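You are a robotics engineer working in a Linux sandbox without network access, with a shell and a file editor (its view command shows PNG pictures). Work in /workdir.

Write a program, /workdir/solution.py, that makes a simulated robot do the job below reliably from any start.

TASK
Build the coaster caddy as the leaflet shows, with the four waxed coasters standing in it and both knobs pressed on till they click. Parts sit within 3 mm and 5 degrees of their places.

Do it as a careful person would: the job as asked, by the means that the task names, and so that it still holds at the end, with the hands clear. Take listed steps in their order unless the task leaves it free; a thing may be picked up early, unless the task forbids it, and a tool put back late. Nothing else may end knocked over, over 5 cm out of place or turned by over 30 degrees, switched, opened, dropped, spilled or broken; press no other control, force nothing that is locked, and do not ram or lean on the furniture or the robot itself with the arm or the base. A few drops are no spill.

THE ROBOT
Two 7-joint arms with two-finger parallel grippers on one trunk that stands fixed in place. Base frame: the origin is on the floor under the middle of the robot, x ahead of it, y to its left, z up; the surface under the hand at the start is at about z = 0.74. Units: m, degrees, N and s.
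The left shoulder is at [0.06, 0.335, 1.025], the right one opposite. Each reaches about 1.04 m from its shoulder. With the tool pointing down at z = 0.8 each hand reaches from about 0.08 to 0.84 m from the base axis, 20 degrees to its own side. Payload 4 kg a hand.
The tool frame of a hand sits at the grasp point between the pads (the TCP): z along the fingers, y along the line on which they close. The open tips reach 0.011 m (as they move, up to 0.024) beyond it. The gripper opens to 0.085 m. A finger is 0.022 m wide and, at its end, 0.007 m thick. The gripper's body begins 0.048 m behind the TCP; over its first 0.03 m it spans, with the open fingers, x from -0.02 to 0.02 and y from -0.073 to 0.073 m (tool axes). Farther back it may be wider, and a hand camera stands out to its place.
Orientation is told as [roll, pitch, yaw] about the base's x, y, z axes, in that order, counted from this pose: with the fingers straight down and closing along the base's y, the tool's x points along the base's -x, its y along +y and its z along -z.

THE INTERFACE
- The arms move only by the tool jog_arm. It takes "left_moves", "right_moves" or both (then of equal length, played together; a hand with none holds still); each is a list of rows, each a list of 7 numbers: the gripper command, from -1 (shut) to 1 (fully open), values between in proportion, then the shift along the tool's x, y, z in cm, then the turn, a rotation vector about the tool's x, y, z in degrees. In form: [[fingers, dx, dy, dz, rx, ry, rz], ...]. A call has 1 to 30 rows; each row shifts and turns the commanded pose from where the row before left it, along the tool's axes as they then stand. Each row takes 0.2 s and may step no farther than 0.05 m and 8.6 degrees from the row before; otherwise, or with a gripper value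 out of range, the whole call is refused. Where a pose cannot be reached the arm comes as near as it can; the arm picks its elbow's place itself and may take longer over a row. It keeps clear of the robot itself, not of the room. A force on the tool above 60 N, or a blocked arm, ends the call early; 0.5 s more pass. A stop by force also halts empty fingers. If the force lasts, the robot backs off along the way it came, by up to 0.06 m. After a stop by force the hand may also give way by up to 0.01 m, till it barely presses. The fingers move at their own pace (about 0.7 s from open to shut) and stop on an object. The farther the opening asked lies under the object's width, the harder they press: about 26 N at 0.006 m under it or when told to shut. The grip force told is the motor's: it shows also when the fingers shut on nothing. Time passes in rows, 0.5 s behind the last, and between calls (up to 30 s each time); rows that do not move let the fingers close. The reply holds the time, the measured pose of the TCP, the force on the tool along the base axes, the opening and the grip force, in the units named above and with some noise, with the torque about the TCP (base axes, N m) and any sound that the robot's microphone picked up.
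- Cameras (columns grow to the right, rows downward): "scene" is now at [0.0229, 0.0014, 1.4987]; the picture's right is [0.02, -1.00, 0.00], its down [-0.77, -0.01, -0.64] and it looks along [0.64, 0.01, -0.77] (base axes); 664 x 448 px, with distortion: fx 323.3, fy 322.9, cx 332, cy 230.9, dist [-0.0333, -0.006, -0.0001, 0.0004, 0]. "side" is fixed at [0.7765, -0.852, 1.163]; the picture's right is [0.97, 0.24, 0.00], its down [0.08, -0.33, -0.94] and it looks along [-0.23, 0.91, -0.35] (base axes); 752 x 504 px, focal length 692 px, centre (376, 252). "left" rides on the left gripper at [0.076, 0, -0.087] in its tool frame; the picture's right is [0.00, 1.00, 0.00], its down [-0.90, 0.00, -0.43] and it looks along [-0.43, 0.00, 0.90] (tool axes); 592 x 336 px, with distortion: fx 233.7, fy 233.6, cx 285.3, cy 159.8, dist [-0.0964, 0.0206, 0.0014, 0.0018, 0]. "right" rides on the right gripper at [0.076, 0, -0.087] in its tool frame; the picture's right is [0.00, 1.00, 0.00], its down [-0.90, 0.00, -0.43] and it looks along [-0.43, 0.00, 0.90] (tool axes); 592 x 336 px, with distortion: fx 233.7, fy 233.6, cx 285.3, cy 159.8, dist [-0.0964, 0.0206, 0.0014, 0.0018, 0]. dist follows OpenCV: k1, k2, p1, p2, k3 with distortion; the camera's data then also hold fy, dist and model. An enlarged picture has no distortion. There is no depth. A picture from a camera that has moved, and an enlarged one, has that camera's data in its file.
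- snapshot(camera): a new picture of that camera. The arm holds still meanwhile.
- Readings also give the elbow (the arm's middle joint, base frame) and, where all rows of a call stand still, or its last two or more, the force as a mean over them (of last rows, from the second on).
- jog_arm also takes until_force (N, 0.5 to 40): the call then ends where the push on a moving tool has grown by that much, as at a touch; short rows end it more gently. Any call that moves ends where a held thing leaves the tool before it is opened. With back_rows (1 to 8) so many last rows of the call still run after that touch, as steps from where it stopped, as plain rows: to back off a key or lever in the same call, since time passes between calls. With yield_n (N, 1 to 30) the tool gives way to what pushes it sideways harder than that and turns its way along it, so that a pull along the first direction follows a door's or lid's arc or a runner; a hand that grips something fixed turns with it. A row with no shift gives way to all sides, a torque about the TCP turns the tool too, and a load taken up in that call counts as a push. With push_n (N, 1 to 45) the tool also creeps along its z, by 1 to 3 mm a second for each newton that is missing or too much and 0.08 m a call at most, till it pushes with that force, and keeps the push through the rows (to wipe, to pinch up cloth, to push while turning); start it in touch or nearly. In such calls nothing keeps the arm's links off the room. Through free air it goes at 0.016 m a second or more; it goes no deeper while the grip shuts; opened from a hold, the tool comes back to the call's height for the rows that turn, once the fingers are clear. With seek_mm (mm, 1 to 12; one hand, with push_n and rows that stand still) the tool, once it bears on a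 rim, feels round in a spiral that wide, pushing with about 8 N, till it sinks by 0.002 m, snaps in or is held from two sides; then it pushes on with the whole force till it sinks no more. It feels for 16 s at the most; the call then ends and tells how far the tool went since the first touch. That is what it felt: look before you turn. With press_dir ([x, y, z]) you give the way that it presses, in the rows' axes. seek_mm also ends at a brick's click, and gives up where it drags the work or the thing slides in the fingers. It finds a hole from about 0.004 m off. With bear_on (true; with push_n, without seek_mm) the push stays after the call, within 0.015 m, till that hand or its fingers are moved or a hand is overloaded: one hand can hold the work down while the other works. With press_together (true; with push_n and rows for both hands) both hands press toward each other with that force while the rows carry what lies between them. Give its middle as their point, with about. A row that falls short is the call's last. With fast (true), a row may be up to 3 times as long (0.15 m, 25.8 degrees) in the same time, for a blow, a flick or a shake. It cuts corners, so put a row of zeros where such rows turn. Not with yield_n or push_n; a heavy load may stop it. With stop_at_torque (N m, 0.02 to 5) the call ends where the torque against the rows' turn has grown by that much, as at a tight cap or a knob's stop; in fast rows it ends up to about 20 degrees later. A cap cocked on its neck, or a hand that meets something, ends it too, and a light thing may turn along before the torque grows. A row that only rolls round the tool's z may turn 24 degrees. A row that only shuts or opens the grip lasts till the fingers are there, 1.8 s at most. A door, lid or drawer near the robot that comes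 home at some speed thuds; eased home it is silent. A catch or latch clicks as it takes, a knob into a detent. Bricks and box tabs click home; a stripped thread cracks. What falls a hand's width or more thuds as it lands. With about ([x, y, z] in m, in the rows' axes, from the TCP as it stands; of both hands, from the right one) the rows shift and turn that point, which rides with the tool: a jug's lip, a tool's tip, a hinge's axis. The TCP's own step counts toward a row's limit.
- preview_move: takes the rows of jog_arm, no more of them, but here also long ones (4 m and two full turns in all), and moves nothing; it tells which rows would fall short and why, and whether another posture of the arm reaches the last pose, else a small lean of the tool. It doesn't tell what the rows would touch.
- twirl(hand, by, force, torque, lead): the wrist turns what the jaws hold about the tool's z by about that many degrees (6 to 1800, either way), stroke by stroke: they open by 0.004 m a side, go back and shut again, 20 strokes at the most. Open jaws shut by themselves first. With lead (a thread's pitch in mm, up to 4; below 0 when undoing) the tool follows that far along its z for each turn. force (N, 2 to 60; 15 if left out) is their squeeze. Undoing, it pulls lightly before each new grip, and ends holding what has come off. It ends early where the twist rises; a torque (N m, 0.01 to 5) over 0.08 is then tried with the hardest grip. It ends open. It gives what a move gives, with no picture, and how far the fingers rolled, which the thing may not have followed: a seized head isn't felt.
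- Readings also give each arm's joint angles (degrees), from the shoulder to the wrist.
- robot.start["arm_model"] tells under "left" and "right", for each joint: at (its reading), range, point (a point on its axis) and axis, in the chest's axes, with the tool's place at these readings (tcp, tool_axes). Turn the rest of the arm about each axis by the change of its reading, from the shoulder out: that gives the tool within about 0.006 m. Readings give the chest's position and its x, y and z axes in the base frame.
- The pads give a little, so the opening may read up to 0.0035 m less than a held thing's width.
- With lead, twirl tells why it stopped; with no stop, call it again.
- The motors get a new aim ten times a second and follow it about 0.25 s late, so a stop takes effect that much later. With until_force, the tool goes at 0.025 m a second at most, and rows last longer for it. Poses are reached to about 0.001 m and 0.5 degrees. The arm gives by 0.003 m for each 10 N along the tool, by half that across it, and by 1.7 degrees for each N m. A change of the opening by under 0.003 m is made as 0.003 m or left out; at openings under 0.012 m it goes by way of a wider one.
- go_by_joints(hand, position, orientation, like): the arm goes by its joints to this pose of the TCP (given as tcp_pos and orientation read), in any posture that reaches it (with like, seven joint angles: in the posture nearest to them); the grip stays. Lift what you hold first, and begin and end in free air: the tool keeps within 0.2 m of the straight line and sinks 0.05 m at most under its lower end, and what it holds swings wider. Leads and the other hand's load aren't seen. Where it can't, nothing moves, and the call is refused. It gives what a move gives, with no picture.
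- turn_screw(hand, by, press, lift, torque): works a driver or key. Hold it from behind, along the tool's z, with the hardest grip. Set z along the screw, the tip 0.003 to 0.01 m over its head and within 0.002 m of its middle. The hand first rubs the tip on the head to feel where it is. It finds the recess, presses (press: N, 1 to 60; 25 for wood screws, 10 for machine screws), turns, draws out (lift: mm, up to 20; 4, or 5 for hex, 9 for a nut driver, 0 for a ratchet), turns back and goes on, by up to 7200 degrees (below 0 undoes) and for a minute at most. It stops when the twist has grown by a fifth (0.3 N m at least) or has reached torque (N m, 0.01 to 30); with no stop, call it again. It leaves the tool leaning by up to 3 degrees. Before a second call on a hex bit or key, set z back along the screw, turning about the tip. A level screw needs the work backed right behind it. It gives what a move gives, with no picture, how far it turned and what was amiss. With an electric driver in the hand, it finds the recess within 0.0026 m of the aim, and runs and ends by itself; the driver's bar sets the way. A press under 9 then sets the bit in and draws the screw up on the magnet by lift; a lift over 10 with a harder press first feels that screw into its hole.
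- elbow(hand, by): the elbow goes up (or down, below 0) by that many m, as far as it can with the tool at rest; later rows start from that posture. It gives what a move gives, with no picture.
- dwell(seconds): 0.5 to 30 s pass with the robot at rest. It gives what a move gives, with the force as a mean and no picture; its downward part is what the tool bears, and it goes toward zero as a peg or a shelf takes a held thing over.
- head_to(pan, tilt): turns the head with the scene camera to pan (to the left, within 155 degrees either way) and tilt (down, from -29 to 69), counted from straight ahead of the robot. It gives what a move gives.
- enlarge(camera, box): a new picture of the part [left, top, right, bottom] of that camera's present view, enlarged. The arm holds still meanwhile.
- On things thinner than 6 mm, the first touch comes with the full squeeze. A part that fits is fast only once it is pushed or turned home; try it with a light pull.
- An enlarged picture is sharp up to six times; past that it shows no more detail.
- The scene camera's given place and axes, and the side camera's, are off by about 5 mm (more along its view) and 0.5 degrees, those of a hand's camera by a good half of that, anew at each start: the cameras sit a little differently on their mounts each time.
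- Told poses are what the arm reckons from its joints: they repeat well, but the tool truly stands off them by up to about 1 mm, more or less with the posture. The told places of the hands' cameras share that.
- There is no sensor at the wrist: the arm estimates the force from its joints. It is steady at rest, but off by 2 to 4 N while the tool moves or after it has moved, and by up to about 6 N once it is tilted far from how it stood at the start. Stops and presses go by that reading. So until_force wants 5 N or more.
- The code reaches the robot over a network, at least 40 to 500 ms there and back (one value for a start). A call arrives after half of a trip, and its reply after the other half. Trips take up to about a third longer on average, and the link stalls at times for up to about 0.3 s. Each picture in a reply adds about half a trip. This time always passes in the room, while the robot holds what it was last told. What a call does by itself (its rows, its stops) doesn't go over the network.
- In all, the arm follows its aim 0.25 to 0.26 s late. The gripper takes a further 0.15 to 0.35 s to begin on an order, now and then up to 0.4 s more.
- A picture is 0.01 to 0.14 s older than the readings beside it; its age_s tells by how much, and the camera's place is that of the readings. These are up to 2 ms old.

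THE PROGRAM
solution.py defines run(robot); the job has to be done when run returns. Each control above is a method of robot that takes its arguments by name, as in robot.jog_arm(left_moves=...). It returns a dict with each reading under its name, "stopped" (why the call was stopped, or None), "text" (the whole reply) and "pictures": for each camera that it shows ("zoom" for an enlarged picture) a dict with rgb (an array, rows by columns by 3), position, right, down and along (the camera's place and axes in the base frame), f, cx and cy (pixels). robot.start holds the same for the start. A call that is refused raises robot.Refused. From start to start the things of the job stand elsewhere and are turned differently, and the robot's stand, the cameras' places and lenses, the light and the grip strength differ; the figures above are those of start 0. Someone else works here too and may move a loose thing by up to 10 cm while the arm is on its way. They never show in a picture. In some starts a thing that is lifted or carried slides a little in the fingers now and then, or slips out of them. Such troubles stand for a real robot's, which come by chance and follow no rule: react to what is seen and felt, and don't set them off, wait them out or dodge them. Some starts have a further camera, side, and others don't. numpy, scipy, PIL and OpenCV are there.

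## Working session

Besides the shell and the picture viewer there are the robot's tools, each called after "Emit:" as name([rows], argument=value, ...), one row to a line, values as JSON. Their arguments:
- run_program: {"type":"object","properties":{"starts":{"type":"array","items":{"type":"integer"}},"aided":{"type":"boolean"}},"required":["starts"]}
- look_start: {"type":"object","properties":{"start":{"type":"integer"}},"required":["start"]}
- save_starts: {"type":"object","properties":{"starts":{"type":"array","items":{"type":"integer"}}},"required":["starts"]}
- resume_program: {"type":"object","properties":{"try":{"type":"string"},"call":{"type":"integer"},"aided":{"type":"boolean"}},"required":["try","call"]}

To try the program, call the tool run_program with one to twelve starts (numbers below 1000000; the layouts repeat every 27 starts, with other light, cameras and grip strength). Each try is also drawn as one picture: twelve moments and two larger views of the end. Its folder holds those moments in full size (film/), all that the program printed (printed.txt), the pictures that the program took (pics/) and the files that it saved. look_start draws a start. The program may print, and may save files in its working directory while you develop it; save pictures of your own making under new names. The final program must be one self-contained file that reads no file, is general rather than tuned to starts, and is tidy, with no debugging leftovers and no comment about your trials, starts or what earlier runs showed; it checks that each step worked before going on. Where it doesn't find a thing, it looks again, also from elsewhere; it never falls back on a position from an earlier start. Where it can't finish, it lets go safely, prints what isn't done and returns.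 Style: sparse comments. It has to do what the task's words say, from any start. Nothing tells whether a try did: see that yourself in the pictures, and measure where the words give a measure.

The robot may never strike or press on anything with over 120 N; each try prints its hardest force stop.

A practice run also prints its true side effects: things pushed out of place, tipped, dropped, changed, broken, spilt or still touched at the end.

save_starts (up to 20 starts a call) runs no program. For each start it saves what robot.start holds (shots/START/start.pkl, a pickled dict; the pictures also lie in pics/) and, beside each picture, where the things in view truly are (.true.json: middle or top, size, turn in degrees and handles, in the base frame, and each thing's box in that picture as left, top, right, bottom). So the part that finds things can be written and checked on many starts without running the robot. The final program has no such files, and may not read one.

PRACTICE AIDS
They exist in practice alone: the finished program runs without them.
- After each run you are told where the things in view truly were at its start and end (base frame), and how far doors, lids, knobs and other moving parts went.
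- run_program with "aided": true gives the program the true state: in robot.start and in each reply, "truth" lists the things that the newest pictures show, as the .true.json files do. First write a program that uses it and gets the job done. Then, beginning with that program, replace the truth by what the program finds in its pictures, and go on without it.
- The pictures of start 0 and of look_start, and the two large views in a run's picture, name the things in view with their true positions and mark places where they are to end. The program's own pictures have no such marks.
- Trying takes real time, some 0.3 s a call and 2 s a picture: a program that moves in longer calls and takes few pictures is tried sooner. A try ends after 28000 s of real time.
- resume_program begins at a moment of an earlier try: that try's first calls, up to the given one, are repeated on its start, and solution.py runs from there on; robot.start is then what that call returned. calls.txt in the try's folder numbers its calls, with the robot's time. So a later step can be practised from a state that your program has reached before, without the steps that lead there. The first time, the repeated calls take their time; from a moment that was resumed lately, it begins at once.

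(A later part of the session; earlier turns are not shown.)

View /workdir/runs/047_start83/film.png

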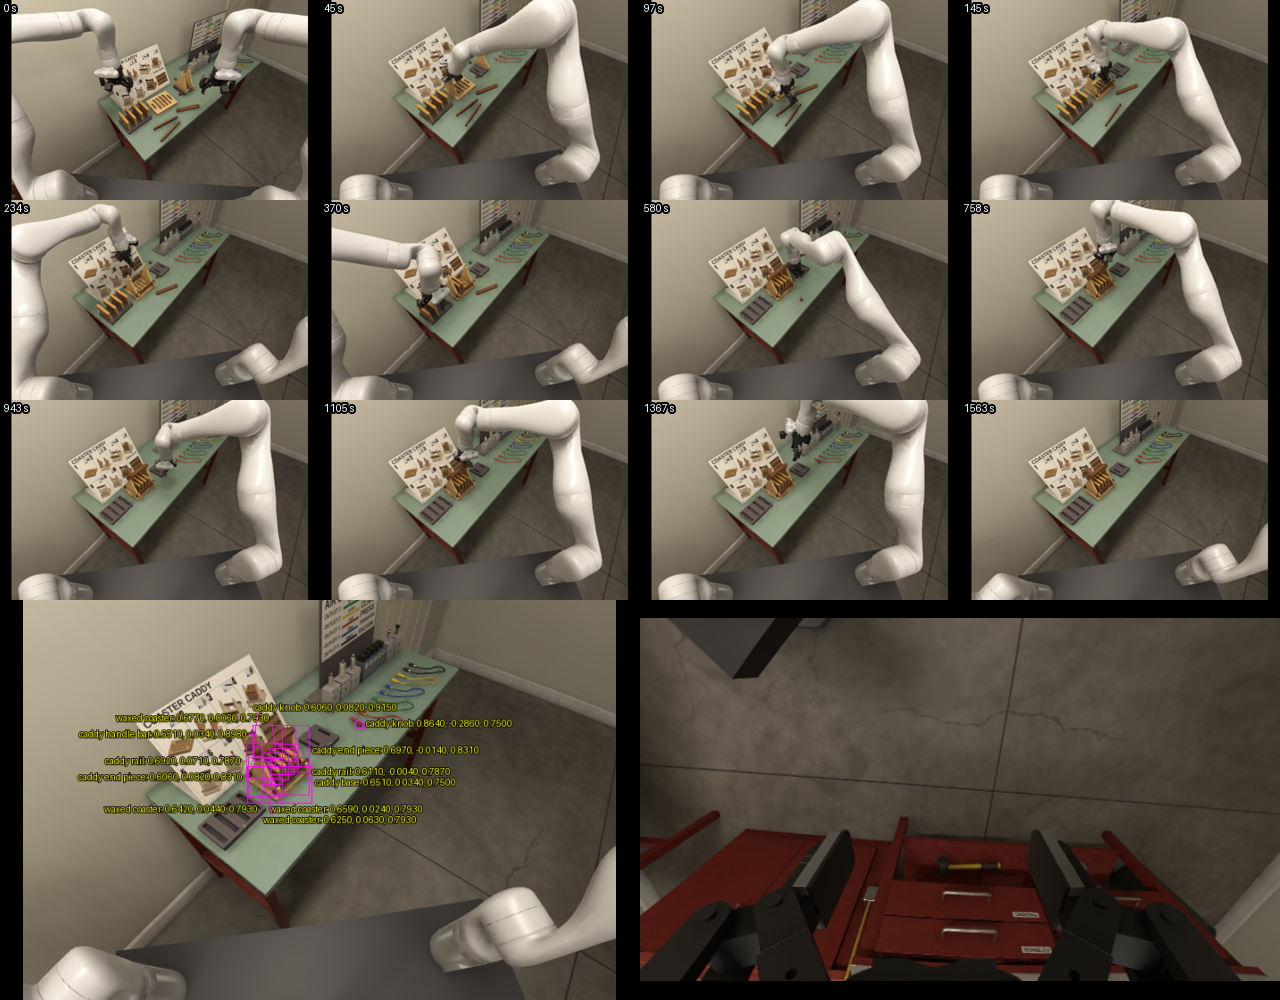

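```bash
cd /workdir && grep -n "PLAN\|TROUBLE\|LOCATED\|truth\|NOTE home" runs/047_start77/log.txt | cut -c1-220; grep -n "fit check_base" runs/047_start77/log.txt | awk '{print $1,$2, $(NF-7),$(NF-6),$(NF-5)}' | sed -n '1~6p' | tr '\n' ';' | cut -c1-1500
```

```text
9:  26 PLAN end piece Grip right cost 0.69 part (478.1 -220.6 760.0 | [ 0.   0.  -0.6]) grip (0.0 0.0 123.0 | [0. 0. 0.]) rock 0 seat (-66.0 0.0 0.0 | [  0.   0. -90.]) 0
47:  76 PLAN end piece Grip right cost 0.40 part (484.5 -286.4 760.0 | [0.  0.  0.1]) grip (0.0 0.0 123.0 | [  0.   0. 180.]) rock 0 seat (66.0 0.0 0.0 | [ 0.  0. 90.]) 0
68: 112 TROUBLE the end piece slid in the fingers
77: 135 PLAN end piece Grip right cost 0.37 part (377.7 -251.1 753.5 | [ 0.   0.  89.1]) grip (0.0 0.0 123.0 | [0. 0. 0.]) rock 0 seat (66.0 0.0 0.0 | [ 0.  0. 90.]) 0
119: 187 LOCATED end piece True loose [('(377.8 -296.3 753.5 | [  0.   0. -91.])', array([ 377.8, -296.3,  823.7]))] fitted 1
120: 187       truth [([0.38, -0.046, 0.831], -156.0, 0), ([0.378, -0.296, 0.824], -1.0, 0)]
123: 192 PLAN end piece Grip right cost 0.57 part (377.8 -296.3 753.5 | [  0.   0. -91.]) grip (0.8 -0.0 122.5 | [  0. -12. 180.]) rock 0 seat (66.0 0.0 0.0 | [  0.   0. -90.]) 0
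167: 249 PLAN rail Grip right cost 0.57 part (307.7 93.4 740.0 | [  0.    0.  103.6]) grip (0.0 0.0 29.0 | [  0.   0. 180.]) rock 0 seat (0.0 55.0 16.0 | [0. 0. 0.]) 0
219: 323 PLAN rail Grip right cost 2.43 part (382.4 182.3 740.0 | [ 0.   0.  87.7]) grip (0.0 0.0 32.7 | [  0.   0. 180.]) rock 18 seat (0.0 -55.0 16.0 | [0. 0. 0.]) 0
273: 393 PLAN coaster Grip right cost 2.28 part (483.5 109.3 745.0 | [0.  0.  0.1]) grip (-43.2 0.0 102.6 | [  0. -20.   0.]) rock 0 seat (-39.0 0.0 -14.0 | [  0.   0. -90.]) -2
289: 415 TROUBLE the coaster slid in the fingers
299: 438 PLAN coaster Grip right cost 2.03 part (353.2 109.3 740.0 | [  0.    0.  -60.9]) grip (43.2 -0.0 102.6 | [  0. -20. 180.]) rock 0 seat (-39.0 0.0 -14.0 | [  0.   0. -90.]) -2
341: 482 PLAN coaster Grip right cost 4.23 part (483.4 155.3 745.0 | [0.  0.  0.1]) grip (-43.2 0.0 102.6 | [  0. -20.   0.]) rock 0 seat (-13.0 0.0 -14.0 | [  0.   0. -90.]) -2
355: 500 TROUBLE the coaster slipped out
387: 549 LOCATED coaster True loose [('(476.8 141.2 760.0 | [-0.   0.  -1.8])', array([476.8, 141.2, 807.5]))] fitted 5
388: 549       truth [([0.485, 0.249, 0.792], 0.0, 90), ([0.485, 0.203, 0.792], 0.0, 90), ([0.477, 0.142, 0.806], -2.0, 90), ([0.405, -0.037, 0.793], -67.0, 90), ([0.701, -0.034, 0.873], -90.0, 0)]
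391: 554 PLAN coaster Grip left cost 4.18 part (476.8 141.2 760.0 | [-0.   0.  -1.8]) grip (40.2 -0.0 103.6 | [  0. -10. 180.]) rock 0 seat (-13.0 0.0 -14.0 | [  0.   0. -90.]) -2
437: 609 PLAN coaster Grip left cost 4.32 part (483.3 201.3 745.0 | [0.  0.  0.1]) grip (40.2 -0.0 103.6 | [  0. -10. 180.]) rock 0 seat (13.0 0.0 -14.0 | [  0.   0. -90.]) -2
487: 664 PLAN coaster Grip left cost 4.45 part (483.2 247.3 745.0 | [0.  0.  0.1]) grip (40.2 -0.0 103.6 | [  0. -10. 180.]) rock 0 seat (39.0 0.0 -14.0 | [  0.   0. -90.]) -2
533: 712 PLAN handle bar Grip left cost 0.62 part (306.3 -89.0 740.0 | [ 0.   0.  76.1]) grip (0.0 0.0 26.5 | [0. 0. 0.]) rock 0 seat (0.0 0.0 132.0 | [0. 0. 0.]) 0
543: 719 PLAN handle bar Grip left cost 0.85 part (295.1 -154.5 740.0 | [ 0.   0.  75.6]) grip (-4.4 0.0 27.6 | [  0. -12.   0.]) rock 0 seat (0.0 0.0 132.0 | [0. 0. 0.]) 0
586: 791 PLAN knob Grip left cost 1.67 part (322.4 -261.3 740.0 | [ 0.  0. -0.]) grip (0.0 0.0 28.0 | [ 0.  0. 30.]) rock 0 seat (-66.0 0.0 144.0 | [0. 0. 0.]) 0
643: 871 PLAN knob Grip right cost 1.93 part (492.8 -358.0 740.0 | [ 0.  0. -0.]) grip (0.0 0.0 28.0 | [  0.   0. -30.]) rock 0 seat (66.0 0.0 144.0 | [0. 0. 0.]) 0
16: 36 (460.1 -72.9 759.0;114: 182 0.08] (440.4 -19.9;159: 242 -0.14] (440.9 -20.3;304: 445 0.69] (441.1 -19.4;384: 541 0.14] (440.9 -21.2;453: 632 0.09] (440.8 -22.8;538: 717 0.11] (442.0 -24.3;660: 898 (441.6 -23.3 760.4;
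```

```bash
cd /workdir && grep -n "PLAN\|TROUBLE\|LOCATED\|truth\|NOTE home" runs/047_start80/log.txt | tail -12 | cut -c1-260; echo; grep -n "PLAN\|TROUBLE\|LOCATED\|truth\|NOTE home\|snap$" runs/047_start84/log.txt | cut -c1-220 | tail -24; echo;  grep -n "PLAN\|TROUBLE\|LOCATED\|truth\|NOTE home" runs/047_start76/log.txt | cut -c1-220 | tail -16
```

```text
363: 517 PLAN coaster Grip right cost 4.11 part (434.4 198.5 745.0 | [0.  0.  0.4]) grip (-43.2 0.0 102.6 | [  0. -20.   0.]) rock 0 seat (39.0 0.0 -14.0 | [  0.   0. -90.]) -2
420: 592 PLAN handle bar Grip right cost 1.03 part (318.7 -396.9 740.0 | [  0.    0.  175.6]) grip (-4.4 0.0 27.6 | [  0. -12.   0.]) rock 0 seat (0.0 0.0 132.0 | [  0.   0. 180.]) 0
433: 607 TROUBLE the right hand was stopped: stopped in row 13 (right hand): the force on the tool changed by as much as was asked; the commanded pose now lies on the row's line, as far along as the tool got
457: 640 LOCATED handle bar True loose [('(394.1 -383.4 740.0 | [-0.   0.  -4.5])', array([ 394.1, -383.4,  746. ]))] fitted 8
458: 640       truth [([0.394, -0.384, 0.746], -4.0, 0)]
466: 660 PLAN handle bar Grip left cost 7.63 part (394.1 -383.4 740.0 | [-0.   0.  -4.5]) grip (-37.3 0.0 26.6 | [  0.  36. 180.]) rock 0 seat (0.0 0.0 132.0 | [  0.   0. 180.]) 0
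480: 680 TROUBLE the left hand was stopped: the pose is out of reach
521: 748 LOCATED handle bar True loose [('(386.3 -377.5 740.0 | [-0.   0.  -4.6])', array([ 386.3, -377.5,  746. ]))] fitted 8
522: 748       truth [([0.386, -0.378, 0.746], -5.0, 0)]
525: 752 PLAN handle bar Grip right cost 2.92 part (386.3 -377.5 740.0 | [-0.   0.  -4.6]) grip (-25.0 0.0 26.5 | [  0.   0. 180.]) rock 0 seat (0.0 0.0 132.0 | [0. 0. 0.]) 0
573: 834 PLAN knob Grip left cost 2.02 part (239.6 -161.1 740.0 | [0. 0. 0.]) grip (0.0 0.0 28.0 | [  0.   0. -30.]) rock 0 seat (66.0 0.0 144.0 | [  0.   0. -60.]) 0
627: 916 PLAN knob Grip left cost 2.15 part (324.4 -262.6 740.0 | [ 0.  0. -0.]) grip (0.0 0.0 28.0 | [  0.   0. -30.]) rock 0 seat (-66.0 0.0 144.0 | [  0.   0. -60.]) 0

10:  26 PLAN end piece Grip right cost 0.66 part (535.3 -165.1 760.0 | [ 0.   0.  -0.3]) grip (0.0 0.0 123.0 | [0. 0. 0.]) rock 0 seat (66.0 0.0 0.0 | [  0.   0. -90.]) 0
48:  76 PLAN end piece Grip right cost 0.44 part (536.0 -236.3 760.0 | [0.  0.  0.1]) grip (0.0 0.0 123.0 | [  0.   0. 180.]) rock 0 seat (-66.0 0.0 0.0 | [ 0.  0. 90.]) 0
91: 135 PLAN rail Grip right cost 1.94 part (386.1 216.3 740.0 | [ 0.   0.  97.1]) grip (-25.0 0.0 29.0 | [  0.   0. 180.]) rock 0 seat (0.0 55.0 16.0 | [0. 0. 0.]) 0
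151: 228 PLAN rail Grip right cost 2.23 part (436.6 164.6 740.0 | [  0.    0.  104.1]) grip (4.4 -0.0 32.0 | [  0. -12. 180.]) rock 9 seat (0.0 -55.0 16.0 | [0. 0. 0.]) 0
210: 307 PLAN coaster Grip right cost 2.31 part (534.5 159.5 745.0 | [0.  0.  0.6]) grip (-43.2 0.0 102.6 | [  0. -20.   0.]) rock 0 seat (-39.0 0.0 -14.0 | [  0.   0. -90.]) -2
223: 323 TROUBLE the coaster slipped out
253: 361 LOCATED coaster True loose [('(513.6 97.0 740.0 | [  0.    0.  -23.8])', array([513.6,  97. , 787.5]))] fitted 4
254: 361       truth [([0.535, 0.299, 0.792], 0.0, 90), ([0.535, 0.253, 0.792], 0.0, 90), ([0.535, 0.207, 0.792], 0.0, 90), ([0.514, 0.097, 0.787], -24.0, 90), ([0.744, -0.008, 0.873], -90.0, 0)]
257: 367 PLAN coaster Grip left cost 2.29 part (513.6 97.0 740.0 | [  0.    0.  -23.8]) grip (43.2 -0.0 102.6 | [  0. -20. 180.]) rock 0 seat (39.0 0.0 -14.0 | [ 0.  0. 90.]) -2
272: 383 TROUBLE the coaster slipped out
300: 414 LOCATED coaster True loose [('(496.1 87.7 740.0 | [0.  0.  9.9])', array([496.1,  87.7, 787.5]))] fitted 4
301: 414       truth [([0.535, 0.299, 0.792], 0.0, 90), ([0.535, 0.253, 0.792], 0.0, 90), ([0.535, 0.207, 0.792], 0.0, 90), ([0.496, 0.087, 0.787], 10.0, 90), ([0.744, -0.008, 0.873], -90.0, 0)]
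304: 421 PLAN coaster Grip left cost 2.48 part (496.1 87.7 740.0 | [0.  0.  9.9]) grip (-43.2 0.0 102.6 | [  0. -20.   0.]) rock 0 seat (39.0 0.0 -14.0 | [  0.   0. -90.]) 2
321: 447 TROUBLE the coaster slid in the fingers
331: 473 PLAN coaster Grip left cost 2.25 part (438.7 104.0 740.0 | [  0.    0.  -90.7]) grip (-45.0 0.0 100.8 | [  0. -30.   0.]) rock 0 seat (-39.0 0.0 -14.0 | [  0.   0. -90.]) -2
382: 524 PLAN coaster Grip right cost 4.49 part (534.1 205.5 745.0 | [0.  0.  0.6]) grip (-43.2 0.0 102.6 | [  0. -20.   0.]) rock 0 seat (-13.0 0.0 -14.0 | [  0.   0. -90.]) -2
432: 583 PLAN coaster Grip right cost 4.64 part (533.6 251.4 745.0 | [0.  0.  0.6]) grip (-43.2 0.0 102.6 | [  0. -20.   0.]) rock 0 seat (13.0 0.0 -14.0 | [  0.   0. -90.]) -2
480: 641 PLAN coaster Grip left cost 5.17 part (533.2 297.4 745.0 | [0.  0.  0.6]) grip (-40.2 0.0 103.6 | [  0. -10.   0.]) rock 0 seat (39.0 0.0 -14.0 | [  0.   0. -90.]) -2
532: 698 PLAN handle bar Grip left cost 1.09 part (386.7 -101.4 740.0 | [ 0.  0. 91.]) grip (-4.4 0.0 27.6 | [  0. -12.   0.]) rock 0 seat (0.0 0.0 132.0 | [0. 0. 0.]) 0
579: 782 PLAN knob Grip left cost 1.65 part (358.8 76.2 740.0 | [0. 0. 0.]) grip (0.0 0.0 28.0 | [ 0.  0. 30.]) rock 0 seat (-66.0 0.0 144.0 | [  0.   0. -30.]) 0
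604: 821   #383 t740 l 13 {'until_force': 30} [0.4663, -0.0469, 0.9274] [-0.5, -0.3, 11.3] F [-2.3, 5.7, 31.4] w 0.0199 J [ 34  40 -16  74  11  68 118]  heard: snap
612: 841 PLAN knob Grip right cost 2.02 part (428.4 -279.5 740.0 | [0. 0. 0.]) grip (0.0 0.0 28.0 | [  0.   0. -30.]) rock 0 seat (66.0 0.0 144.0 | [0. 0. 0.]) 0
646: 904   #417 t818 r 9 {'until_force': 22} [0.5953, -0.0213, 0.9497] [0.6, -0.4, -18.3] F [-1.6, -0.7, 17.9] w 0.0 J [ 32  46   5  54  -4  79 134]  heard: snap

139: 236 PLAN rail Grip left cost 3.70 part (412.8 115.3 740.0 | [  0.    0.  133.1]) grip (-4.4 0.0 32.0 | [  0.  12. 180.]) rock 9 seat (0.0 -55.0 16.0 | [  0.   0. 180.]) 0
191: 327 PLAN coaster Grip left cost 2.45 part (549.4 137.1 745.0 | [ 0.   0.  44.8]) grip (-43.2 0.0 102.6 | [  0. -20.   0.]) rock 0 seat (39.0 0.0 -14.0 | [  0.   0. -90.]) 2
207: 353 TROUBLE the coaster slid in the fingers
217: 373 PLAN coaster Grip left cost 2.33 part (548.3 53.3 740.0 | [ 0.   0.  45.4]) grip (-45.0 0.0 100.8 | [  0. -30.   0.]) rock 0 seat (39.0 0.0 -14.0 | [  0.   0. -90.]) 2
265: 422 PLAN coaster Grip right cost 5.89 part (517.0 169.8 745.0 | [ 0.   0.  44.8]) grip (-43.2 0.0 102.6 | [  0.  20. 180.]) rock 0 seat (13.0 0.0 -14.0 | [  0.   0. -90.]) 2
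314: 475 TROUBLE the coaster doesn't sit right
342: 516 LOCATED coaster True loose [] fitted 6
343: 516       truth [([0.45, 0.236, 0.792], 45.0, 90), ([0.482, 0.204, 0.792], 45.0, 90), ([0.67, 0.004, 0.793], 48.0, 90), ([0.65, 0.022, 0.793], 48.0, 90), ([0.825, 0.14, 0.873], -49.0, 0)]
346: 526 PLAN coaster Grip right cost 6.05 part (484.6 202.5 745.0 | [ 0.   0.  44.8]) grip (-43.2 0.0 102.6 | [  0. -20.   0.]) rock 0 seat (-13.0 0.0 -14.0 | [  0.   0. -90.]) 2
393: 602 PLAN coaster Grip right cost 5.68 part (452.2 235.1 745.0 | [ 0.   0.  44.8]) grip (-43.2 0.0 102.6 | [  0.  20. 180.]) rock 0 seat (-39.0 0.0 -14.0 | [  0.   0. -90.]) 2
445: 668 TROUBLE the coaster doesn't sit right
474: 714 LOCATED coaster True loose [] fitted 8
475: 714       truth [([0.707, -0.034, 0.793], 48.0, 90), ([0.688, -0.016, 0.793], 48.0, 90), ([0.669, 0.001, 0.793], 48.0, 90), ([0.649, 0.019, 0.793], 48.0, 90), ([0.825, 0.14, 0.873], -49.0, 0)]
478: 718 PLAN handle bar Grip right cost 1.66 part (589.1 -128.6 740.0 | [  0.    0.  134.4]) grip (12.3 -0.0 26.6 | [  0. -36. 180.]) rock 0 seat (0.0 0.0 132.0 | [0. 0. 0.]) 0
524: 771 PLAN knob Grip right cost 2.60 part (683.7 -211.4 740.0 | [ 0.  0. -0.]) grip (0.0 4.4 29.1 | [  0. -12. -90.]) rock 0 seat (66.0 0.0 144.0 | [  0.   0. -30.]) 0
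553: 824 PLAN knob Grip right cost 3.20 part (585.9 -56.9 740.0 | [ 0.  0. -0.]) grip (-4.3 -7.4 29.2 | [   0.   24. -120.]) rock 0 seat (-66.0 0.0 144.0 | [   0.    0. -150.]) 0
```

```bash
cd /workdir && sed -n 77,122p runs/047_start77/log.txt | cut -c1-250
```

```text
 135 PLAN end piece Grip right cost 0.37 part (377.7 -251.1 753.5 | [ 0.   0.  89.1]) grip (0.0 0.0 123.0 | [0. 0. 0.]) rock 0 seat (66.0 0.0 0.0 | [ 0.  0. 90.]) 0
 135   #50 preview every row is in reach
 136   #51 t96 r 1  [0.3776, -0.2513, 0.9697] [0.0, 0.0, -91.0] F [0.3, -1.2, -1.5] w 0.024 J [ -8   9 -25 112   5  59  70]  
 141   #52 t102 r 26  [0.3776, -0.2509, 0.9372] [0.2, 0.1, 89.1] F [-0.2, 0.0, -0.1] w 0.0853 J [  14   11    0  117    0   53 -104]  
 144   #54 snapshot right
 144     fit check_base sup 0.28 m 0.18 n 511 chg [ 0.88  1.03 -0.39  0.21  0.14 -0.56] (461.6 -72.9 759.6 | [ 0.2  0.1 -0.6])
 145     fit check_base sup 0.33 m 0.22 n 516 chg [ 0.56  3.75 -1.51  0.06  0.16  1.41] (467.0 -46.1 758.5 | [0.1 0.2 6.2])
 145     fit check_part sup 0.97 m 0.71 n 164 chg [ 1.93 -2.55 -1.73 -0.25  0.06  0.92] (305.5 -89.7 738.3 | [-0.3  0.1  0.9])
 146     fit check_part sup 0.97 m 0.71 n 164 chg [-0.06  1.42 -1.69 -0.26  0.06  0.92] (305.5 -89.7 738.3 | [-0.3  0.1  0.9])
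 146     fit check_part sup 0.72 m 0.56 n 152 chg [-0.13 -2.96 -0.13  0.08 -0.05  0.76] (307.6 93.7 739.9 | [ 0.1 -0.1  0.8])
 146     fit check_part sup 0.70 m 0.55 n 152 chg [-2.03  2.52 -0.03  0.05 -0.06  0.75] (307.7 93.2 740.0 | [ 0.  -0.1  0.8])
 146     fit check_part sup 1.00 m 0.79 n 24 chg [-1.09  0.02 -0.52  0.04  0.04  0.  ] (323.1 -262.6 739.5 | [0. 0. 0.])
 146     fit check_part sup 1.00 m 0.79 n 24 chg [-1.09  0.02 -0.52  0.04  0.04  0.  ] (323.1 -262.6 739.5 | [0. 0. 0.])
 146     fit check_part sup 1.00 m 0.89 n 24 chg [-0.47  0.06 -0.43 -0.02 -0.04  0.  ] (491.4 -357.4 739.6 | [-0. -0.  0.])
 146     fit check_part sup 1.00 m 0.89 n 24 chg [-0.47  0.06 -0.43 -0.02 -0.04  0.  ] (491.4 -357.4 739.6 | [-0. -0.  0.])
 146     fit check_part sup 0.31 m 0.19 n 103 chg [ 1.53 -0.29 -0.05  0.01 -0.03  0.72] (379.3 -251.3 753.5 | [ 0.  -0.   0.7])
 146     fit check_part sup 0.37 m 0.27 n 101 chg [ 0.29  0.   -0.    0.01 -0.07  0.95] (378.0 -275.1 753.5 | [ 0.  -0.1  0.9])
 147   #55 preview every row is in reach
 148   #56 preview every row is in reach
 149   #57 t106 r 2  [0.3775, -0.251, 0.9698] [0.1, 0.0, 89.3] F [1.0, 0.4, -1.3] w 0.0853 J [  14    8    0  113    0   59 -104]  
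 151   #58 t109 r 9  [0.4645, -0.3271, 0.9892] [-0.4, -29.9, 139.6] F [0.8, 1.3, -1.7] w 0.0853 J [-15  35  -7  77 -12  94 -31]  
 156   #60 snapshot right
 157   #61 preview every row is in reach
 157   #62 preview every row is in reach
 158   #63 t112 r 1  [0.4644, -0.3268, 0.9893] [-0.3, -29.9, 139.5] F [0.9, 1.3, -1.6] w 0.0853 J [-15  35  -7  77 -12  94 -31]  
 162   #64 t118 r 27  [0.3387, -0.2166, 0.9827] [0.0, -15.0, -40.7] F [0.5, -0.9, -1.1] w 0.0853 J [ -8   3 -46 120  20  57  91]  
 165   #66 snapshot right
 166   #67 preview every row is in reach
 166   #68 preview every row is in reach
 167   #69 t121 r 1  [0.3392, -0.2169, 0.9828] [0.0, -14.9, -40.9] F [0.7, -1.5, -2.3] w 0.0853 J [ -8   3 -46 119  20  57  91]  
 170   #70 t124 r 14  [0.4536, -0.1643, 0.9894] [0.3, -30.0, -131.0] F [1.5, -0.3, 0.0] w 0.0853 J [ 19  42 -22  67  20 104   9]  
 173   #72 snapshot right
 173   #73 preview every row is in reach
 174   #74 preview every row is in reach
 174   #75 t127 r 1  [0.4534, -0.1636, 0.9891] [0.3, -29.9, -130.8] F [2.0, 0.7, -0.1] w 0.0853 J [ 19  42 -22  67  20 104   9]  
 179   #76 t132 r 23  [0.3558, -0.3632, 0.989] [-0.1, -30.0, 79.2] F [1.6, -1.3, 0.2] w 0.0853 J [-24   9  13 116 -30  72 -50]  
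 182   #78 snapshot right
 182     fit check_base sup 0.93 m 0.73 n 576 chg [ 0.49  0.42 -1.53 -0.01  0.04  0.08] (440.4 -19.9 758.5 | [-0.   0.   0.1])
 182     fit check_base sup 0.95 m 0.72 n 310 chg [-0.36  0.41 -0.17  0.2   0.07  0.06] (440.0 -19.5 759.8 | [0.2 0.1 0.1])
 182     fit check_base sup 0.92 m 0.71 n 135 chg [0.32 0.24 0.37 0.07 0.04 0.48] (440.3 -19.2 760.4 | [0.1 0.  0.5])
 182     fit check_base sup 0.84 m 0.57 n 595 chg [-0.77 -1.63 -1.08  0.06  0.08 -0.39] (439.6 -20.8 758.9 | [ 0.1  0.1 -0.4])
 187   locate score 0.27 match 0.61 n 887 (377.8 -296.4 752.6 | [  0.   -0.1 -91. ])
 187 LOCATED end piece True loose [('(377.8 -296.3 753.5 | [  0.   0. -91.])', array([ 377.8, -296.3,  823.7]))] fitted 1
 187       truth [([0.38, -0.046, 0.831], -156.0, 0), ([0.378, -0.296, 0.824], -1.0, 0)]
 187 STATE at call 78
 192   #79 preview every row is in reach
```

```bash
cd /workdir && sed -n 420,490p runs/047_start80/log.txt | cut -c1-250
```

```text
 592 PLAN handle bar Grip right cost 1.03 part (318.7 -396.9 740.0 | [  0.    0.  175.6]) grip (-4.4 0.0 27.6 | [  0. -12.   0.]) rock 0 seat (0.0 0.0 132.0 | [  0.   0. 180.]) 0
 592   #254 preview every row is in reach
 593   #255 t534 r 2  [0.4166, -0.0743, 0.9478] [-2.1, -19.9, -17.6] F [0.2, -0.2, -1.0] w 0.0499 J [ 35  21 -18 106  32  54  91]  
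 598   #256 t539 r 25  [0.3237, -0.3978, 0.8294] [0.0, -12.1, 175.6] F [0.3, 2.8, -1.9] w 0.0853 J [  3  26  20 125  -9  42  20]  
 601   #258 snapshot right
 601     fit check_part sup 0.99 m 0.83 n 120 chg [-0.16  1.21 -0.71 -0.   -0.12  0.38] (318.6 -395.7 739.3 | [-0.  -0.1  0.4])
 602     fit check_part sup 0.98 m 0.82 n 120 chg [-0.11 -0.79 -0.7  -0.01 -0.1   0.38] (318.6 -395.7 739.3 | [-0.  -0.1  0.4])
 602     fit check_part sup 1.00 m 0.86 n 28 chg [ 1.96  1.86 -1.2  -0.01 -0.   -0.  ] (239.6 -161.1 738.8 | [-0. -0.  0.])
 602     fit check_part sup 1.00 m 0.85 n 28 chg [-1.93  1.73 -1.13 -0.01 -0.01 -0.  ] (239.7 -161.2 738.9 | [-0. -0.  0.])
 602     fit check_part sup 1.00 m 0.94 n 26 chg [-0.1   1.64 -0.89  0.    0.02  0.  ] (323.1 -262.4 739.1 | [0. 0. 0.])
 602     fit check_part sup 1.00 m 0.93 n 26 chg [-2.09  1.63 -0.88  0.    0.02  0.  ] (323.1 -262.4 739.1 | [0. 0. 0.])
 604   #259 t544 r 4  [0.3239, -0.396, 0.8295] [0.1, -12.1, 176.2] F [-0.3, 1.1, -2.0] w 0.0416 J [  3  26  20 125  -9  42  20]  
 607   #260 t547 r 13 {'until_force': 10} [0.3235, -0.3958, 0.776] [0.0, -12.1, 176.2] F [-0.9, 1.2, 0.4] w 0.0416 J [  0  34  17 128 -13  32  23] STOP stopped in row 13 (right hand): F
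 607 TROUBLE the right hand was stopped: stopped in row 13 (right hand): the force on the tool changed by as much as was asked; the commanded pose now lies on the row's line, as far along as the tool got
 609   #261 preview every row is in reach
 609   #262 preview every row is in reach
 611   #263 t550 r 6  [0.3234, -0.3968, 0.8871] [0.1, -12.0, 176.2] F [-1.2, 2.5, -2.3] w 0.0416 J [  5  18  22 122  -5  54  16]  
 613   #264 t552 r 5  [0.3988, -0.3677, 0.8929] [-0.2, -30.1, -161.0] F [-0.9, 1.1, -0.6] w 0.0853 J [11 36 15 95  2 78 22]  
 616   #266 snapshot right
 616   #267 preview every row is in reach
 616   #268 preview every row is in reach
 617   #269 t556 r 1  [0.3988, -0.3677, 0.893] [-0.1, -30.1, -161.0] F [-1.0, 1.3, -0.7] w 0.0853 J [11 36 15 95  2 78 22]  
 620   #270 t560 r 18  [0.3028, -0.4795, 0.893] [-0.1, -30.1, 79.2] F [-2.0, 2.9, -1.0] w 0.0853 J [-25  28  41 118 -36  72 -13]  
 622   #272 snapshot right
 623   #273 preview every row is in reach
 623   #274 preview every row is in reach
 624   #275 t564 r 1  [0.303, -0.4794, 0.8933] [-0.2, -30.1, 79.4] F [-2.0, 3.1, -0.9] w 0.0853 J [-25  28  41 118 -36  72 -13]  
 626   #276 t567 r 9  [0.3833, -0.4515, 0.8928] [0.2, -29.9, 139.1] F [-2.0, 2.4, -0.9] w 0.0853 J [-10  38  27  94 -19  83   3]  
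 629   #278 snapshot right
 629   #279 preview every row is in reach
 629   #280 preview every row is in reach
 630   #281 t570 r 1  [0.3831, -0.4514, 0.8929] [0.1, -29.9, 139.0] F [-2.0, 2.1, -0.9] w 0.0853 J [-10  38  27  94 -19  83   3]  
 633   #282 t575 r 18  [0.3348, -0.3118, 0.9016] [0.3, -30.1, -100.9] F [0.9, 0.0, 0.2] w 0.0853 J [ 31  21   2 120  25  61  33]  
 635   #284 snapshot right
 635     fit check_base sup 0.68 m 0.49 n 501 chg [ 0.42  0.6  -0.85  0.12 -0.07 -0.02] (441.9 -127.2 759.2 | [ 0.1 -0.1 -0. ])
 635     fit check_base sup 0.85 m 0.65 n 721 chg [-1.08 -0.92 -0.24  0.04  0.16  0.1 ] (440.8 -128.2 759.8 | [0.  0.2 0.1])
 640   locate score 0.34 match 0.71 n 593 (394.2 -383.3 740.0 | [ 0.4 -0.2 -4.5])
 640 LOCATED handle bar True loose [('(394.1 -383.4 740.0 | [-0.   0.  -4.5])', array([ 394.1, -383.4,  746. ]))] fitted 8
 640       truth [([0.394, -0.384, 0.746], -4.0, 0)]
 640 STATE at call 284
 645   #285 preview every row is in reach
 646   #286 t584 r 1  [0.3347, -0.3121, 0.9127] [0.0, -29.9, -100.8] F [-0.4, 0.0, -0.7] w 0.0853 J [ 31  20   2 120  25  63  35]  
 649   #287 t588 r 17  [0.1288, -0.7501, 1.0812] [0.0, 0.2, -129.8] F [-0.2, 1.8, -1.3] w 0.0853 J [-50  18  44  82 -13  84 144]  
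 654   #288 preview left hand would fall short: row 12, 13, 14, 15, 16, 17, 18, 19, 20, 21, 22, 23, 24, 25, 26, 27, 28, 29, 30 (row 12: the arm would meet the other arm; short by 0
 659   #289 preview left hand would fall short: row 17, 18, 19, 20, 21, 22, 23, 24, 25, 26, 27, 28, 29, 30 (row 17: the arm would meet the other arm; short by 0.058 m and 0.0 degre
 660   #290 preview every row is in reach
 660 PLAN handle bar Grip left cost 7.63 part (394.1 -383.4 740.0 | [-0.   0.  -4.5]) grip (-37.3 0.0 26.6 | [  0.  36. 180.]) rock 0 seat (0.0 0.0 132.0 | [  0.   0. 180.]) 0
 660   #291 preview every row is in reach
 661   #292 t591 l 1  [0.1301, 0.7494, 1.0803] [0.0, -0.1, 130.1] F [-0.7, 1.5, -0.7] w 0.0853 J [-60  16  29  83  -8  83 138]  
 665   #293 t598 l 27  [0.3005, 0.0369, 0.9363] [-7.2, 18.7, 154.2] F [-2.0, 0.9, -1.5] w 0.0853 J [ 55  12 -11 120  30  42 -63]  
 667   #294 t602 l 13  [0.3568, -0.3799, 0.8314] [0.1, 36.1, 175.7] F [-3.2, -0.7, 0.1] w 0.0853 J [ 82  72   5  32  33  70 -86]  
 670   #296 snapshot left
 670     fit check_base sup 0.93 m 0.69 n 199 chg [-1.09 -0.78 -1.39  0.17 -0.02  0.3 ] (439.7 -129.0 758.6 | [ 0.2 -0.   0.3])
 670     fit check_part sup 1.00 m 0.89 n 114 chg [-0.38 -0.57 -1.45  0.    0.07  0.18] (393.8 -383.9 738.5 | [0.  0.1 0.2])
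 670     fit check_part sup 1.00 m 0.89 n 114 chg [-0.38 -0.57 -1.45  0.    0.07  0.18] (393.8 -383.9 738.5 | [0.  0.1 0.2])
 671   #297 t605 l 4  [0.3566, -0.3807, 0.831] [0.2, 36.1, 175.6] F [-3.5, -0.3, -0.4] w 0.0424 J [ 82  72   5  32  33  70 -86]  
 673   #298 t609 l 13 {'until_force': 10} [0.3565, -0.382, 0.7691] [0.2, 36.2, 175.7] F [-4.2, -0.2, 3.4] w 0.0429 J [ 82  76   6  33  33  65 -89]  
 674   #299 t610 l 2  [0.357, -0.381, 0.7657] [-0.2, 36.1, 175.7] F [-4.4, -0.8, -1.9] w 0.026 J [ 82  77   6  32  33  66 -89]  
 677   #301 snapshot left
 680   #302 t615 l 27  [0.3479, -0.3752, 0.804] [-0.1, 36.0, 175.3] F [-3.0, -0.4, -1.6] w 0.026 J [ 83  72   6  36  32  66 -88]  left hand out of reach, approached as far as the arm can: row 9 (row 9: the arm would meet the other arm; short by 0.009
 680 TROUBLE the left hand was stopped: the pose is out of reach
 683   #303 preview left hand would fall short: row 2, 3, 4, 5, 6, 7, 8, 9 (row 2: the arm would meet the other arm; short by 0.01 m and 0.0 degrees; no clear posture reaches the l
 685   #304 preview left hand would fall short: row 2, 3, 4, 5, 6, 7, 8, 9, 18, 20, 22 (row 2: the arm would meet the other arm; short by 0.027 m and 0.0 degrees; another posture o
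 687   #305 preview left hand would fall short: row 2, 3, 4, 5, 6, 7, 8, 9, 10, 11, 12, 13, 14, 15, 16, 17, 18, 19 (row 2: the arm would meet the other arm; short by 0.007 m and 0.
 689   #306 preview left hand would fall short: row 2, 3, 4, 5, 6, 7, 8, 9, 10, 11, 12, 13, 14, 15, 16, 17, 18, 19, 20, 21, 22, 23, 24, 25, 26, 27, 28 (row 2: the arm would meet th
 691   #307 preview left hand would fall short: row 2, 3, 4, 5, 6, 7, 8, 9, 10, 11, 12, 13, 14, 15, 16, 17, 18, 19, 20, 21, 22, 26, 27 (row 2: the arm would meet the other arm; sho
 693   #308 preview left hand would fall short: row 2, 3, 4, 5, 6, 7, 8, 9, 10, 11, 12, 13, 14, 15, 16, 17, 18, 22, 23, 24, 25, 26, 27, 28 (row 2: the arm would meet the other arm;
 697   #309 t626 l 15 {'until_force': 6} [0.348, -0.376, 0.7657] [-0.2, 36.1, 175.2] F [-2.9, 1.8, 0.4] w 0.026 J [ 83  75   8  36  31  64 -90] STOP stopped in row 15 (left hand): F
 698   #310 t627 l 2  [0.3481, -0.3749, 0.7657] [-0.2, 36.1, 175.2] F [-2.4, 1.3, -0.2] w 0.038 J [ 83  75   8  37  31  63 -90]  
 700   #311 t630 l 9  [0.3487, -0.3748, 0.8355] [-0.2, 36.0, 175.2] F [-3.9, 0.5, -1.4] w 0.038 J [ 83  70   8  35  30  69 -86]  
 701   #312 preview left hand would fall short: row 2, 3 (row 2: the arm would meet the other arm; short by 0.005 m and 0.0 degrees; another posture of the arm reaches the last pos
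```

```bash
cd /workdir && sed -n 590,650p runs/047_start84/log.txt | cut -c1-250
```

```text
 793   #374 snapshot left
 799   #375 t724 l 25  [0.4627, -0.0447, 0.9667] [-0.3, 0.3, 11.2] F [-0.8, 3.8, -0.4] w 0.0199 J [ 34  37 -16  70  10  74 119]  
 800   #376 t725 l 1 {'until_force': 9} [0.4638, -0.045, 0.9669] [-0.3, 0.2, 11.2] F [-1.3, 2.9, 0.0] w 0.0199 J [ 34  37 -16  70  10  74 119]  
 802   #378 snapshot left
 802     held [ 1 ] weight 7.21
 802     fit sight sup 0.50 m 0.37 n 16 chg [ 0.    0.4   0.   -0.06  0.   -0.  ] (463.6 -44.6 966.9 | [-179.8   -0.2 -168.8])
 802     fit check_base sup 0.84 m 0.64 n 630 chg [ 1.34 -0.63 -0.8  -0.12 -0.05 -0.16] (529.1 -33.0 759.2 | [-0.1 -0.  -0.2])
 802       HELD true-believed [-1.  -1.7  0.8] tilt 0 rel [-0.3 -0.5  0.8]
 805   #379 t729 l 10 {'until_force': 7} [0.4645, -0.0464, 0.945] [-0.3, 0.2, 11.2] F [1.2, 2.0, 1.8] w 0.0199 J [ 34  39 -16  72  10  71 119]  
 805       at [ 0.18 -0.37] h 12.3
 810   #380 t733 l 16 {'until_force': 7} [0.4655, -0.0459, 0.9337] [-0.3, 0.2, 11.2] F [-1.2, 2.4, 1.3] w 0.0199 J [ 34  39 -16  73  10  70 119] STOP stopped in row 16 (left hand): F
 810       at [0.96 0.42] h 1.0
 812   #381 t735 l 5 {'until_force': 12} [0.4649, -0.0461, 0.9336] [-0.4, 0.0, 11.3] F [-0.2, 2.2, 8.8] w 0.0199 J [ 34  39 -16  73  10  69 118]  
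 816   #382 t737 l 9 {'until_force': 22} [0.466, -0.0464, 0.9288] [-0.6, -0.1, 11.3] F [-0.7, 4.6, 14.2] w 0.0199 J [ 34  39 -16  74  11  68 118]  
 821   #383 t740 l 13 {'until_force': 30} [0.4663, -0.0469, 0.9274] [-0.5, -0.3, 11.3] F [-2.3, 5.7, 31.4] w 0.0199 J [ 34  40 -16  74  11  68 118]  heard: snap
 825   #384 t743 l 2  [0.466, -0.0467, 0.9281] [-0.5, -0.3, 11.3] F [-0.5, 2.3, 0.3] w 0.0319 J [ 34  39 -16  74  11  68 118]  heard: pop
 827   #385 t745 l 9  [0.4648, -0.0454, 0.9783] [-0.3, 0.2, 11.3] F [-0.4, 2.8, 0.1] w 0.0319 J [ 34  37 -17  68  10  76 119]  
 827 STATE at call 385
 835   #386 preview every row is in reach
 836   #387 t752 l 1  [0.4654, -0.0457, 0.9828] [-0.4, 0.1, 11.3] F [0.0, 0.1, 0.0] w 0.0319 J [ 34  37 -17  67  10  77 119]  
 840   #388 t759 l 27  [0.1342, 0.7511, 1.0834] [0.0, -0.1, 129.8] F [0.4, 1.8, -0.1] w 0.0848 J [-49  18  44  82 -13  85 143]  
 841   #389 preview every row is in reach
 841 PLAN knob Grip right cost 2.02 part (428.4 -279.5 740.0 | [0. 0. 0.]) grip (0.0 0.0 28.0 | [  0.   0. -30.]) rock 0 seat (66.0 0.0 144.0 | [0. 0. 0.]) 0
 841   #390 preview every row is in reach
 842   #391 t761 r 1  [0.13, -0.75, 1.081] [0.4, -0.1, -130.0] F [-0.5, 2.1, 3.4] w 0.0851 J [-44  20  53  83 -16  85 147]  
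 845   #392 t766 r 18  [0.4291, -0.2805, 0.8408] [-0.3, -0.4, -30.3] F [-0.7, 2.1, 2.5] w 0.0851 J [ 14  26   8 118  -5  37 148]  
 847   #394 snapshot right
 847     fit check_base sup 0.92 m 0.72 n 222 chg [-1.62 -2.18  0.11 -0.01 -0.09  0.58] (527.5 -35.2 760.1 | [-0.  -0.1  0.6])
 847     fit check_part sup 1.00 m 0.97 n 24 chg [ 2.63  3.09 -0.39 -0.01 -0.02 -0.  ] (431.1 -276.4 739.6 | [-0. -0.  0.])
 847     fit check_part sup 1.00 m 0.97 n 24 chg [ 0.62 -0.9  -0.39 -0.01 -0.02 -0.  ] (431.1 -276.4 739.6 | [-0. -0.  0.])
 848   #395 t769 r 4  [0.4317, -0.2764, 0.84] [0.0, -0.2, -29.8] F [-1.2, 0.4, 0.9] w 0.0367 J [ 14  26   8 117  -6  37 148]  
 850   #396 t773 r 15 {'until_force': 10} [0.4313, -0.2766, 0.7678] [0.0, -0.2, -29.8] F [0.5, 1.8, 1.9] w 0.0367 J [ 12  36   6 120  -8  24 150]  
 851   #397 t775 r 2  [0.4311, -0.2766, 0.7677] [0.0, -0.2, -29.8] F [0.3, 1.7, 1.8] w 0.0199 J [ 12  36   6 120  -8  24 150]  
 853   #399 snapshot right
 860   #400 t782 r 27  [0.6103, -0.11, 0.8979] [0.1, -0.2, -18.1] F [-0.3, 0.3, 2.5] w 0.0199 J [ 25  45   7  66  -5  69 144]  
 863   #401 t785 r 9  [0.5925, -0.0215, 0.9648] [0.1, -0.2, -18.2] F [-0.3, 3.0, 1.6] w 0.0199 J [ 33  46   8  52  -6  82 135]  
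 864   #402 t786 r 1 {'until_force': 9} [0.5925, -0.0217, 0.9651] [0.1, -0.2, -18.2] F [-0.4, 3.0, 1.9] w 0.0199 J [ 33  46   8  52  -6  82 135]  
 866   #404 snapshot right
 866     held [ 1 ] weight 7.58
 866     fit sight sup 0.93 m 0.74 n 15 chg [ 0.   -0.04  0.    0.02  0.    0.  ] (592.5 -21.7 965.0 | [179.9   0.2 161.8])
 866     fit check_base sup 0.83 m 0.69 n 550 chg [ 1.75  0.28 -0.45 -0.12 -0.18 -0.02] (529.2 -34.9 759.6 | [-0.1 -0.2 -0. ])
 866       HELD true-believed [-1.2  0.9 -0.3] tilt 0 rel [-0.   0.8 -0.3]
 869   #405 t790 r 10 {'until_force': 7} [0.5942, -0.0219, 0.9439] [0.1, -0.2, -18.2] F [-0.1, 1.9, 2.8] w 0.0199 J [ 33  47   8  54  -6  79 135]  
 869       at [ 0.18 -0.31] h 12.2
 875   #406 t794 r 19 {'until_force': 7} [0.5945, -0.0215, 0.9332] [0.1, -0.2, -18.2] F [-1.4, 0.9, 3.9] w 0.0199 J [ 33  47   8  55  -6  78 135] STOP stopped in row 18 (right hand): F
 875       at [0.55 0.02] h 1.5
 878   #407 t796 r 5 {'until_force': 12} [0.595, -0.0212, 0.9329] [0.3, -0.4, -18.2] F [-1.3, -0.7, 9.2] w 0.0199 J [ 33  47   7  56  -6  77 135]  
 881   #408 t798 r 9 {'until_force': 22} [0.5954, -0.0213, 0.93] [0.4, -0.7, -18.2] F [-1.3, 0.3, 14.6] w 0.0196 J [ 33  47   7  56  -5  76 135]  
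 887   #409 t801 r 13 {'until_force': 30} [0.5967, -0.0208, 0.9277] [0.4, -0.8, -18.2] F [-2.2, -1.2, 28.3] w 0.0196 J [ 33  47   7  56  -5  76 135]  
 889   #410 t803 r 2  [0.5969, -0.0213, 0.9273] [0.3, -0.8, -18.2] F [-1.4, 2.2, 2.7] w 0.0319 J [ 33  47   7  56  -5  76 135]  
 892   #411 t806 r 9  [0.5949, -0.0216, 0.9771] [-0.2, -0.5, -18.2] F [0.2, 2.1, 1.6] w 0.0319 J [ 32  46   6  49  -4  84 134]  
 893   #412 t808 r 2  [0.5949, -0.0216, 0.9771] [-0.2, -0.5, -18.2] F [0.2, 2.0, 1.8] w 0.0 J [ 32  46   6  49  -4  84 134]  
 894   #413 t809 r 2  [0.5941, -0.0215, 0.9829] [0.2, 0.1, -18.8] F [-1.5, 1.6, 0.9] w 0.0 J [ 32  46   6  49  -5  86 134]  
 895   #414 t811 r 7 {'until_force': 10} [0.5931, -0.0217, 0.9579] [0.2, 0.1, -18.2] F [0.6, 1.7, 2.3] w 0.0 J [ 32  46   6  52  -4  81 134]  
 898   #415 t814 r 12 {'until_force': 7} [0.5941, -0.0218, 0.9512] [0.4, -0.1, -18.3] F [-0.5, 1.8, 2.3] w 0.0 J [ 32  46   5  54  -4  80 134] STOP stopped in row 12 (right hand): F
 901   #416 t816 r 5 {'until_force': 12} [0.5945, -0.0214, 0.951] [0.2, -0.1, -18.3] F [-0.3, 0.8, 8.7] w 0.0 J [ 32  47   5  53  -4  80 134]  
 904   #417 t818 r 9 {'until_force': 22} [0.5953, -0.0213, 0.9497] [0.6, -0.4, -18.3] F [-1.6, -0.7, 17.9] w 0.0 J [ 32  46   5  54  -4  79 134]  heard: snap
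 906   #418 t820 r 7  [0.5926, -0.0213, 0.9875] [-0.5, 0.5, -18.3] F [-1.0, 1.4, 0.4] w 0.0 J [ 32  46   5  47  -4  88 134]  
 906 NOTE touch True
 907   #419 snapshot right
 907       true caddy base [ -1.    1.2 -10. ] yaw 179.3 tilt 0
```

```bash
cd /workdir && grep -ho "heard: .*" runs/0[234]*/log.txt | cut -c1-40 | sort | uniq -c | sort -rn | head -20; grep -n "heard: .*pop" runs/*/log.txt | cut -c1-220; echo; grep -h "heard: snap" runs/0[34]*/log.txt | awk '{w="grip"; if ($0 ~ / w 0.0 /) w="top"; match($0,/until_force.: [0-9]+/); print w, substr($0,RSTART+14,RLENGTH-14)}' | sort | uniq -c
```

```text
    116 heard: snap
      2 heard: pop
      1 heard: thud, thud, thud
      1 heard: thud, thud
      1 heard: thud stopped in row 18 (right han
      1 heard: thud
runs/026_start15/log.txt:555: 594   #321 t683 r 2  [0.3799, -0.2236, 0.9301] [0.1, -11.6, -175.7] F [0.0, 1.1, -0.4] w 0.032 J [ 57  28  58 108 -24  71  15]  heard: pop
runs/047_start84/log.txt:605: 825   #384 t743 l 2  [0.466, -0.0467, 0.9281] [-0.5, -0.3, 11.3] F [-0.5, 2.3, 0.3] w 0.0319 J [ 34  39 -16  74  11  68 118]  heard: pop

      1 grip 12
     31 grip 22
      8 grip 30
      9 top 22
```

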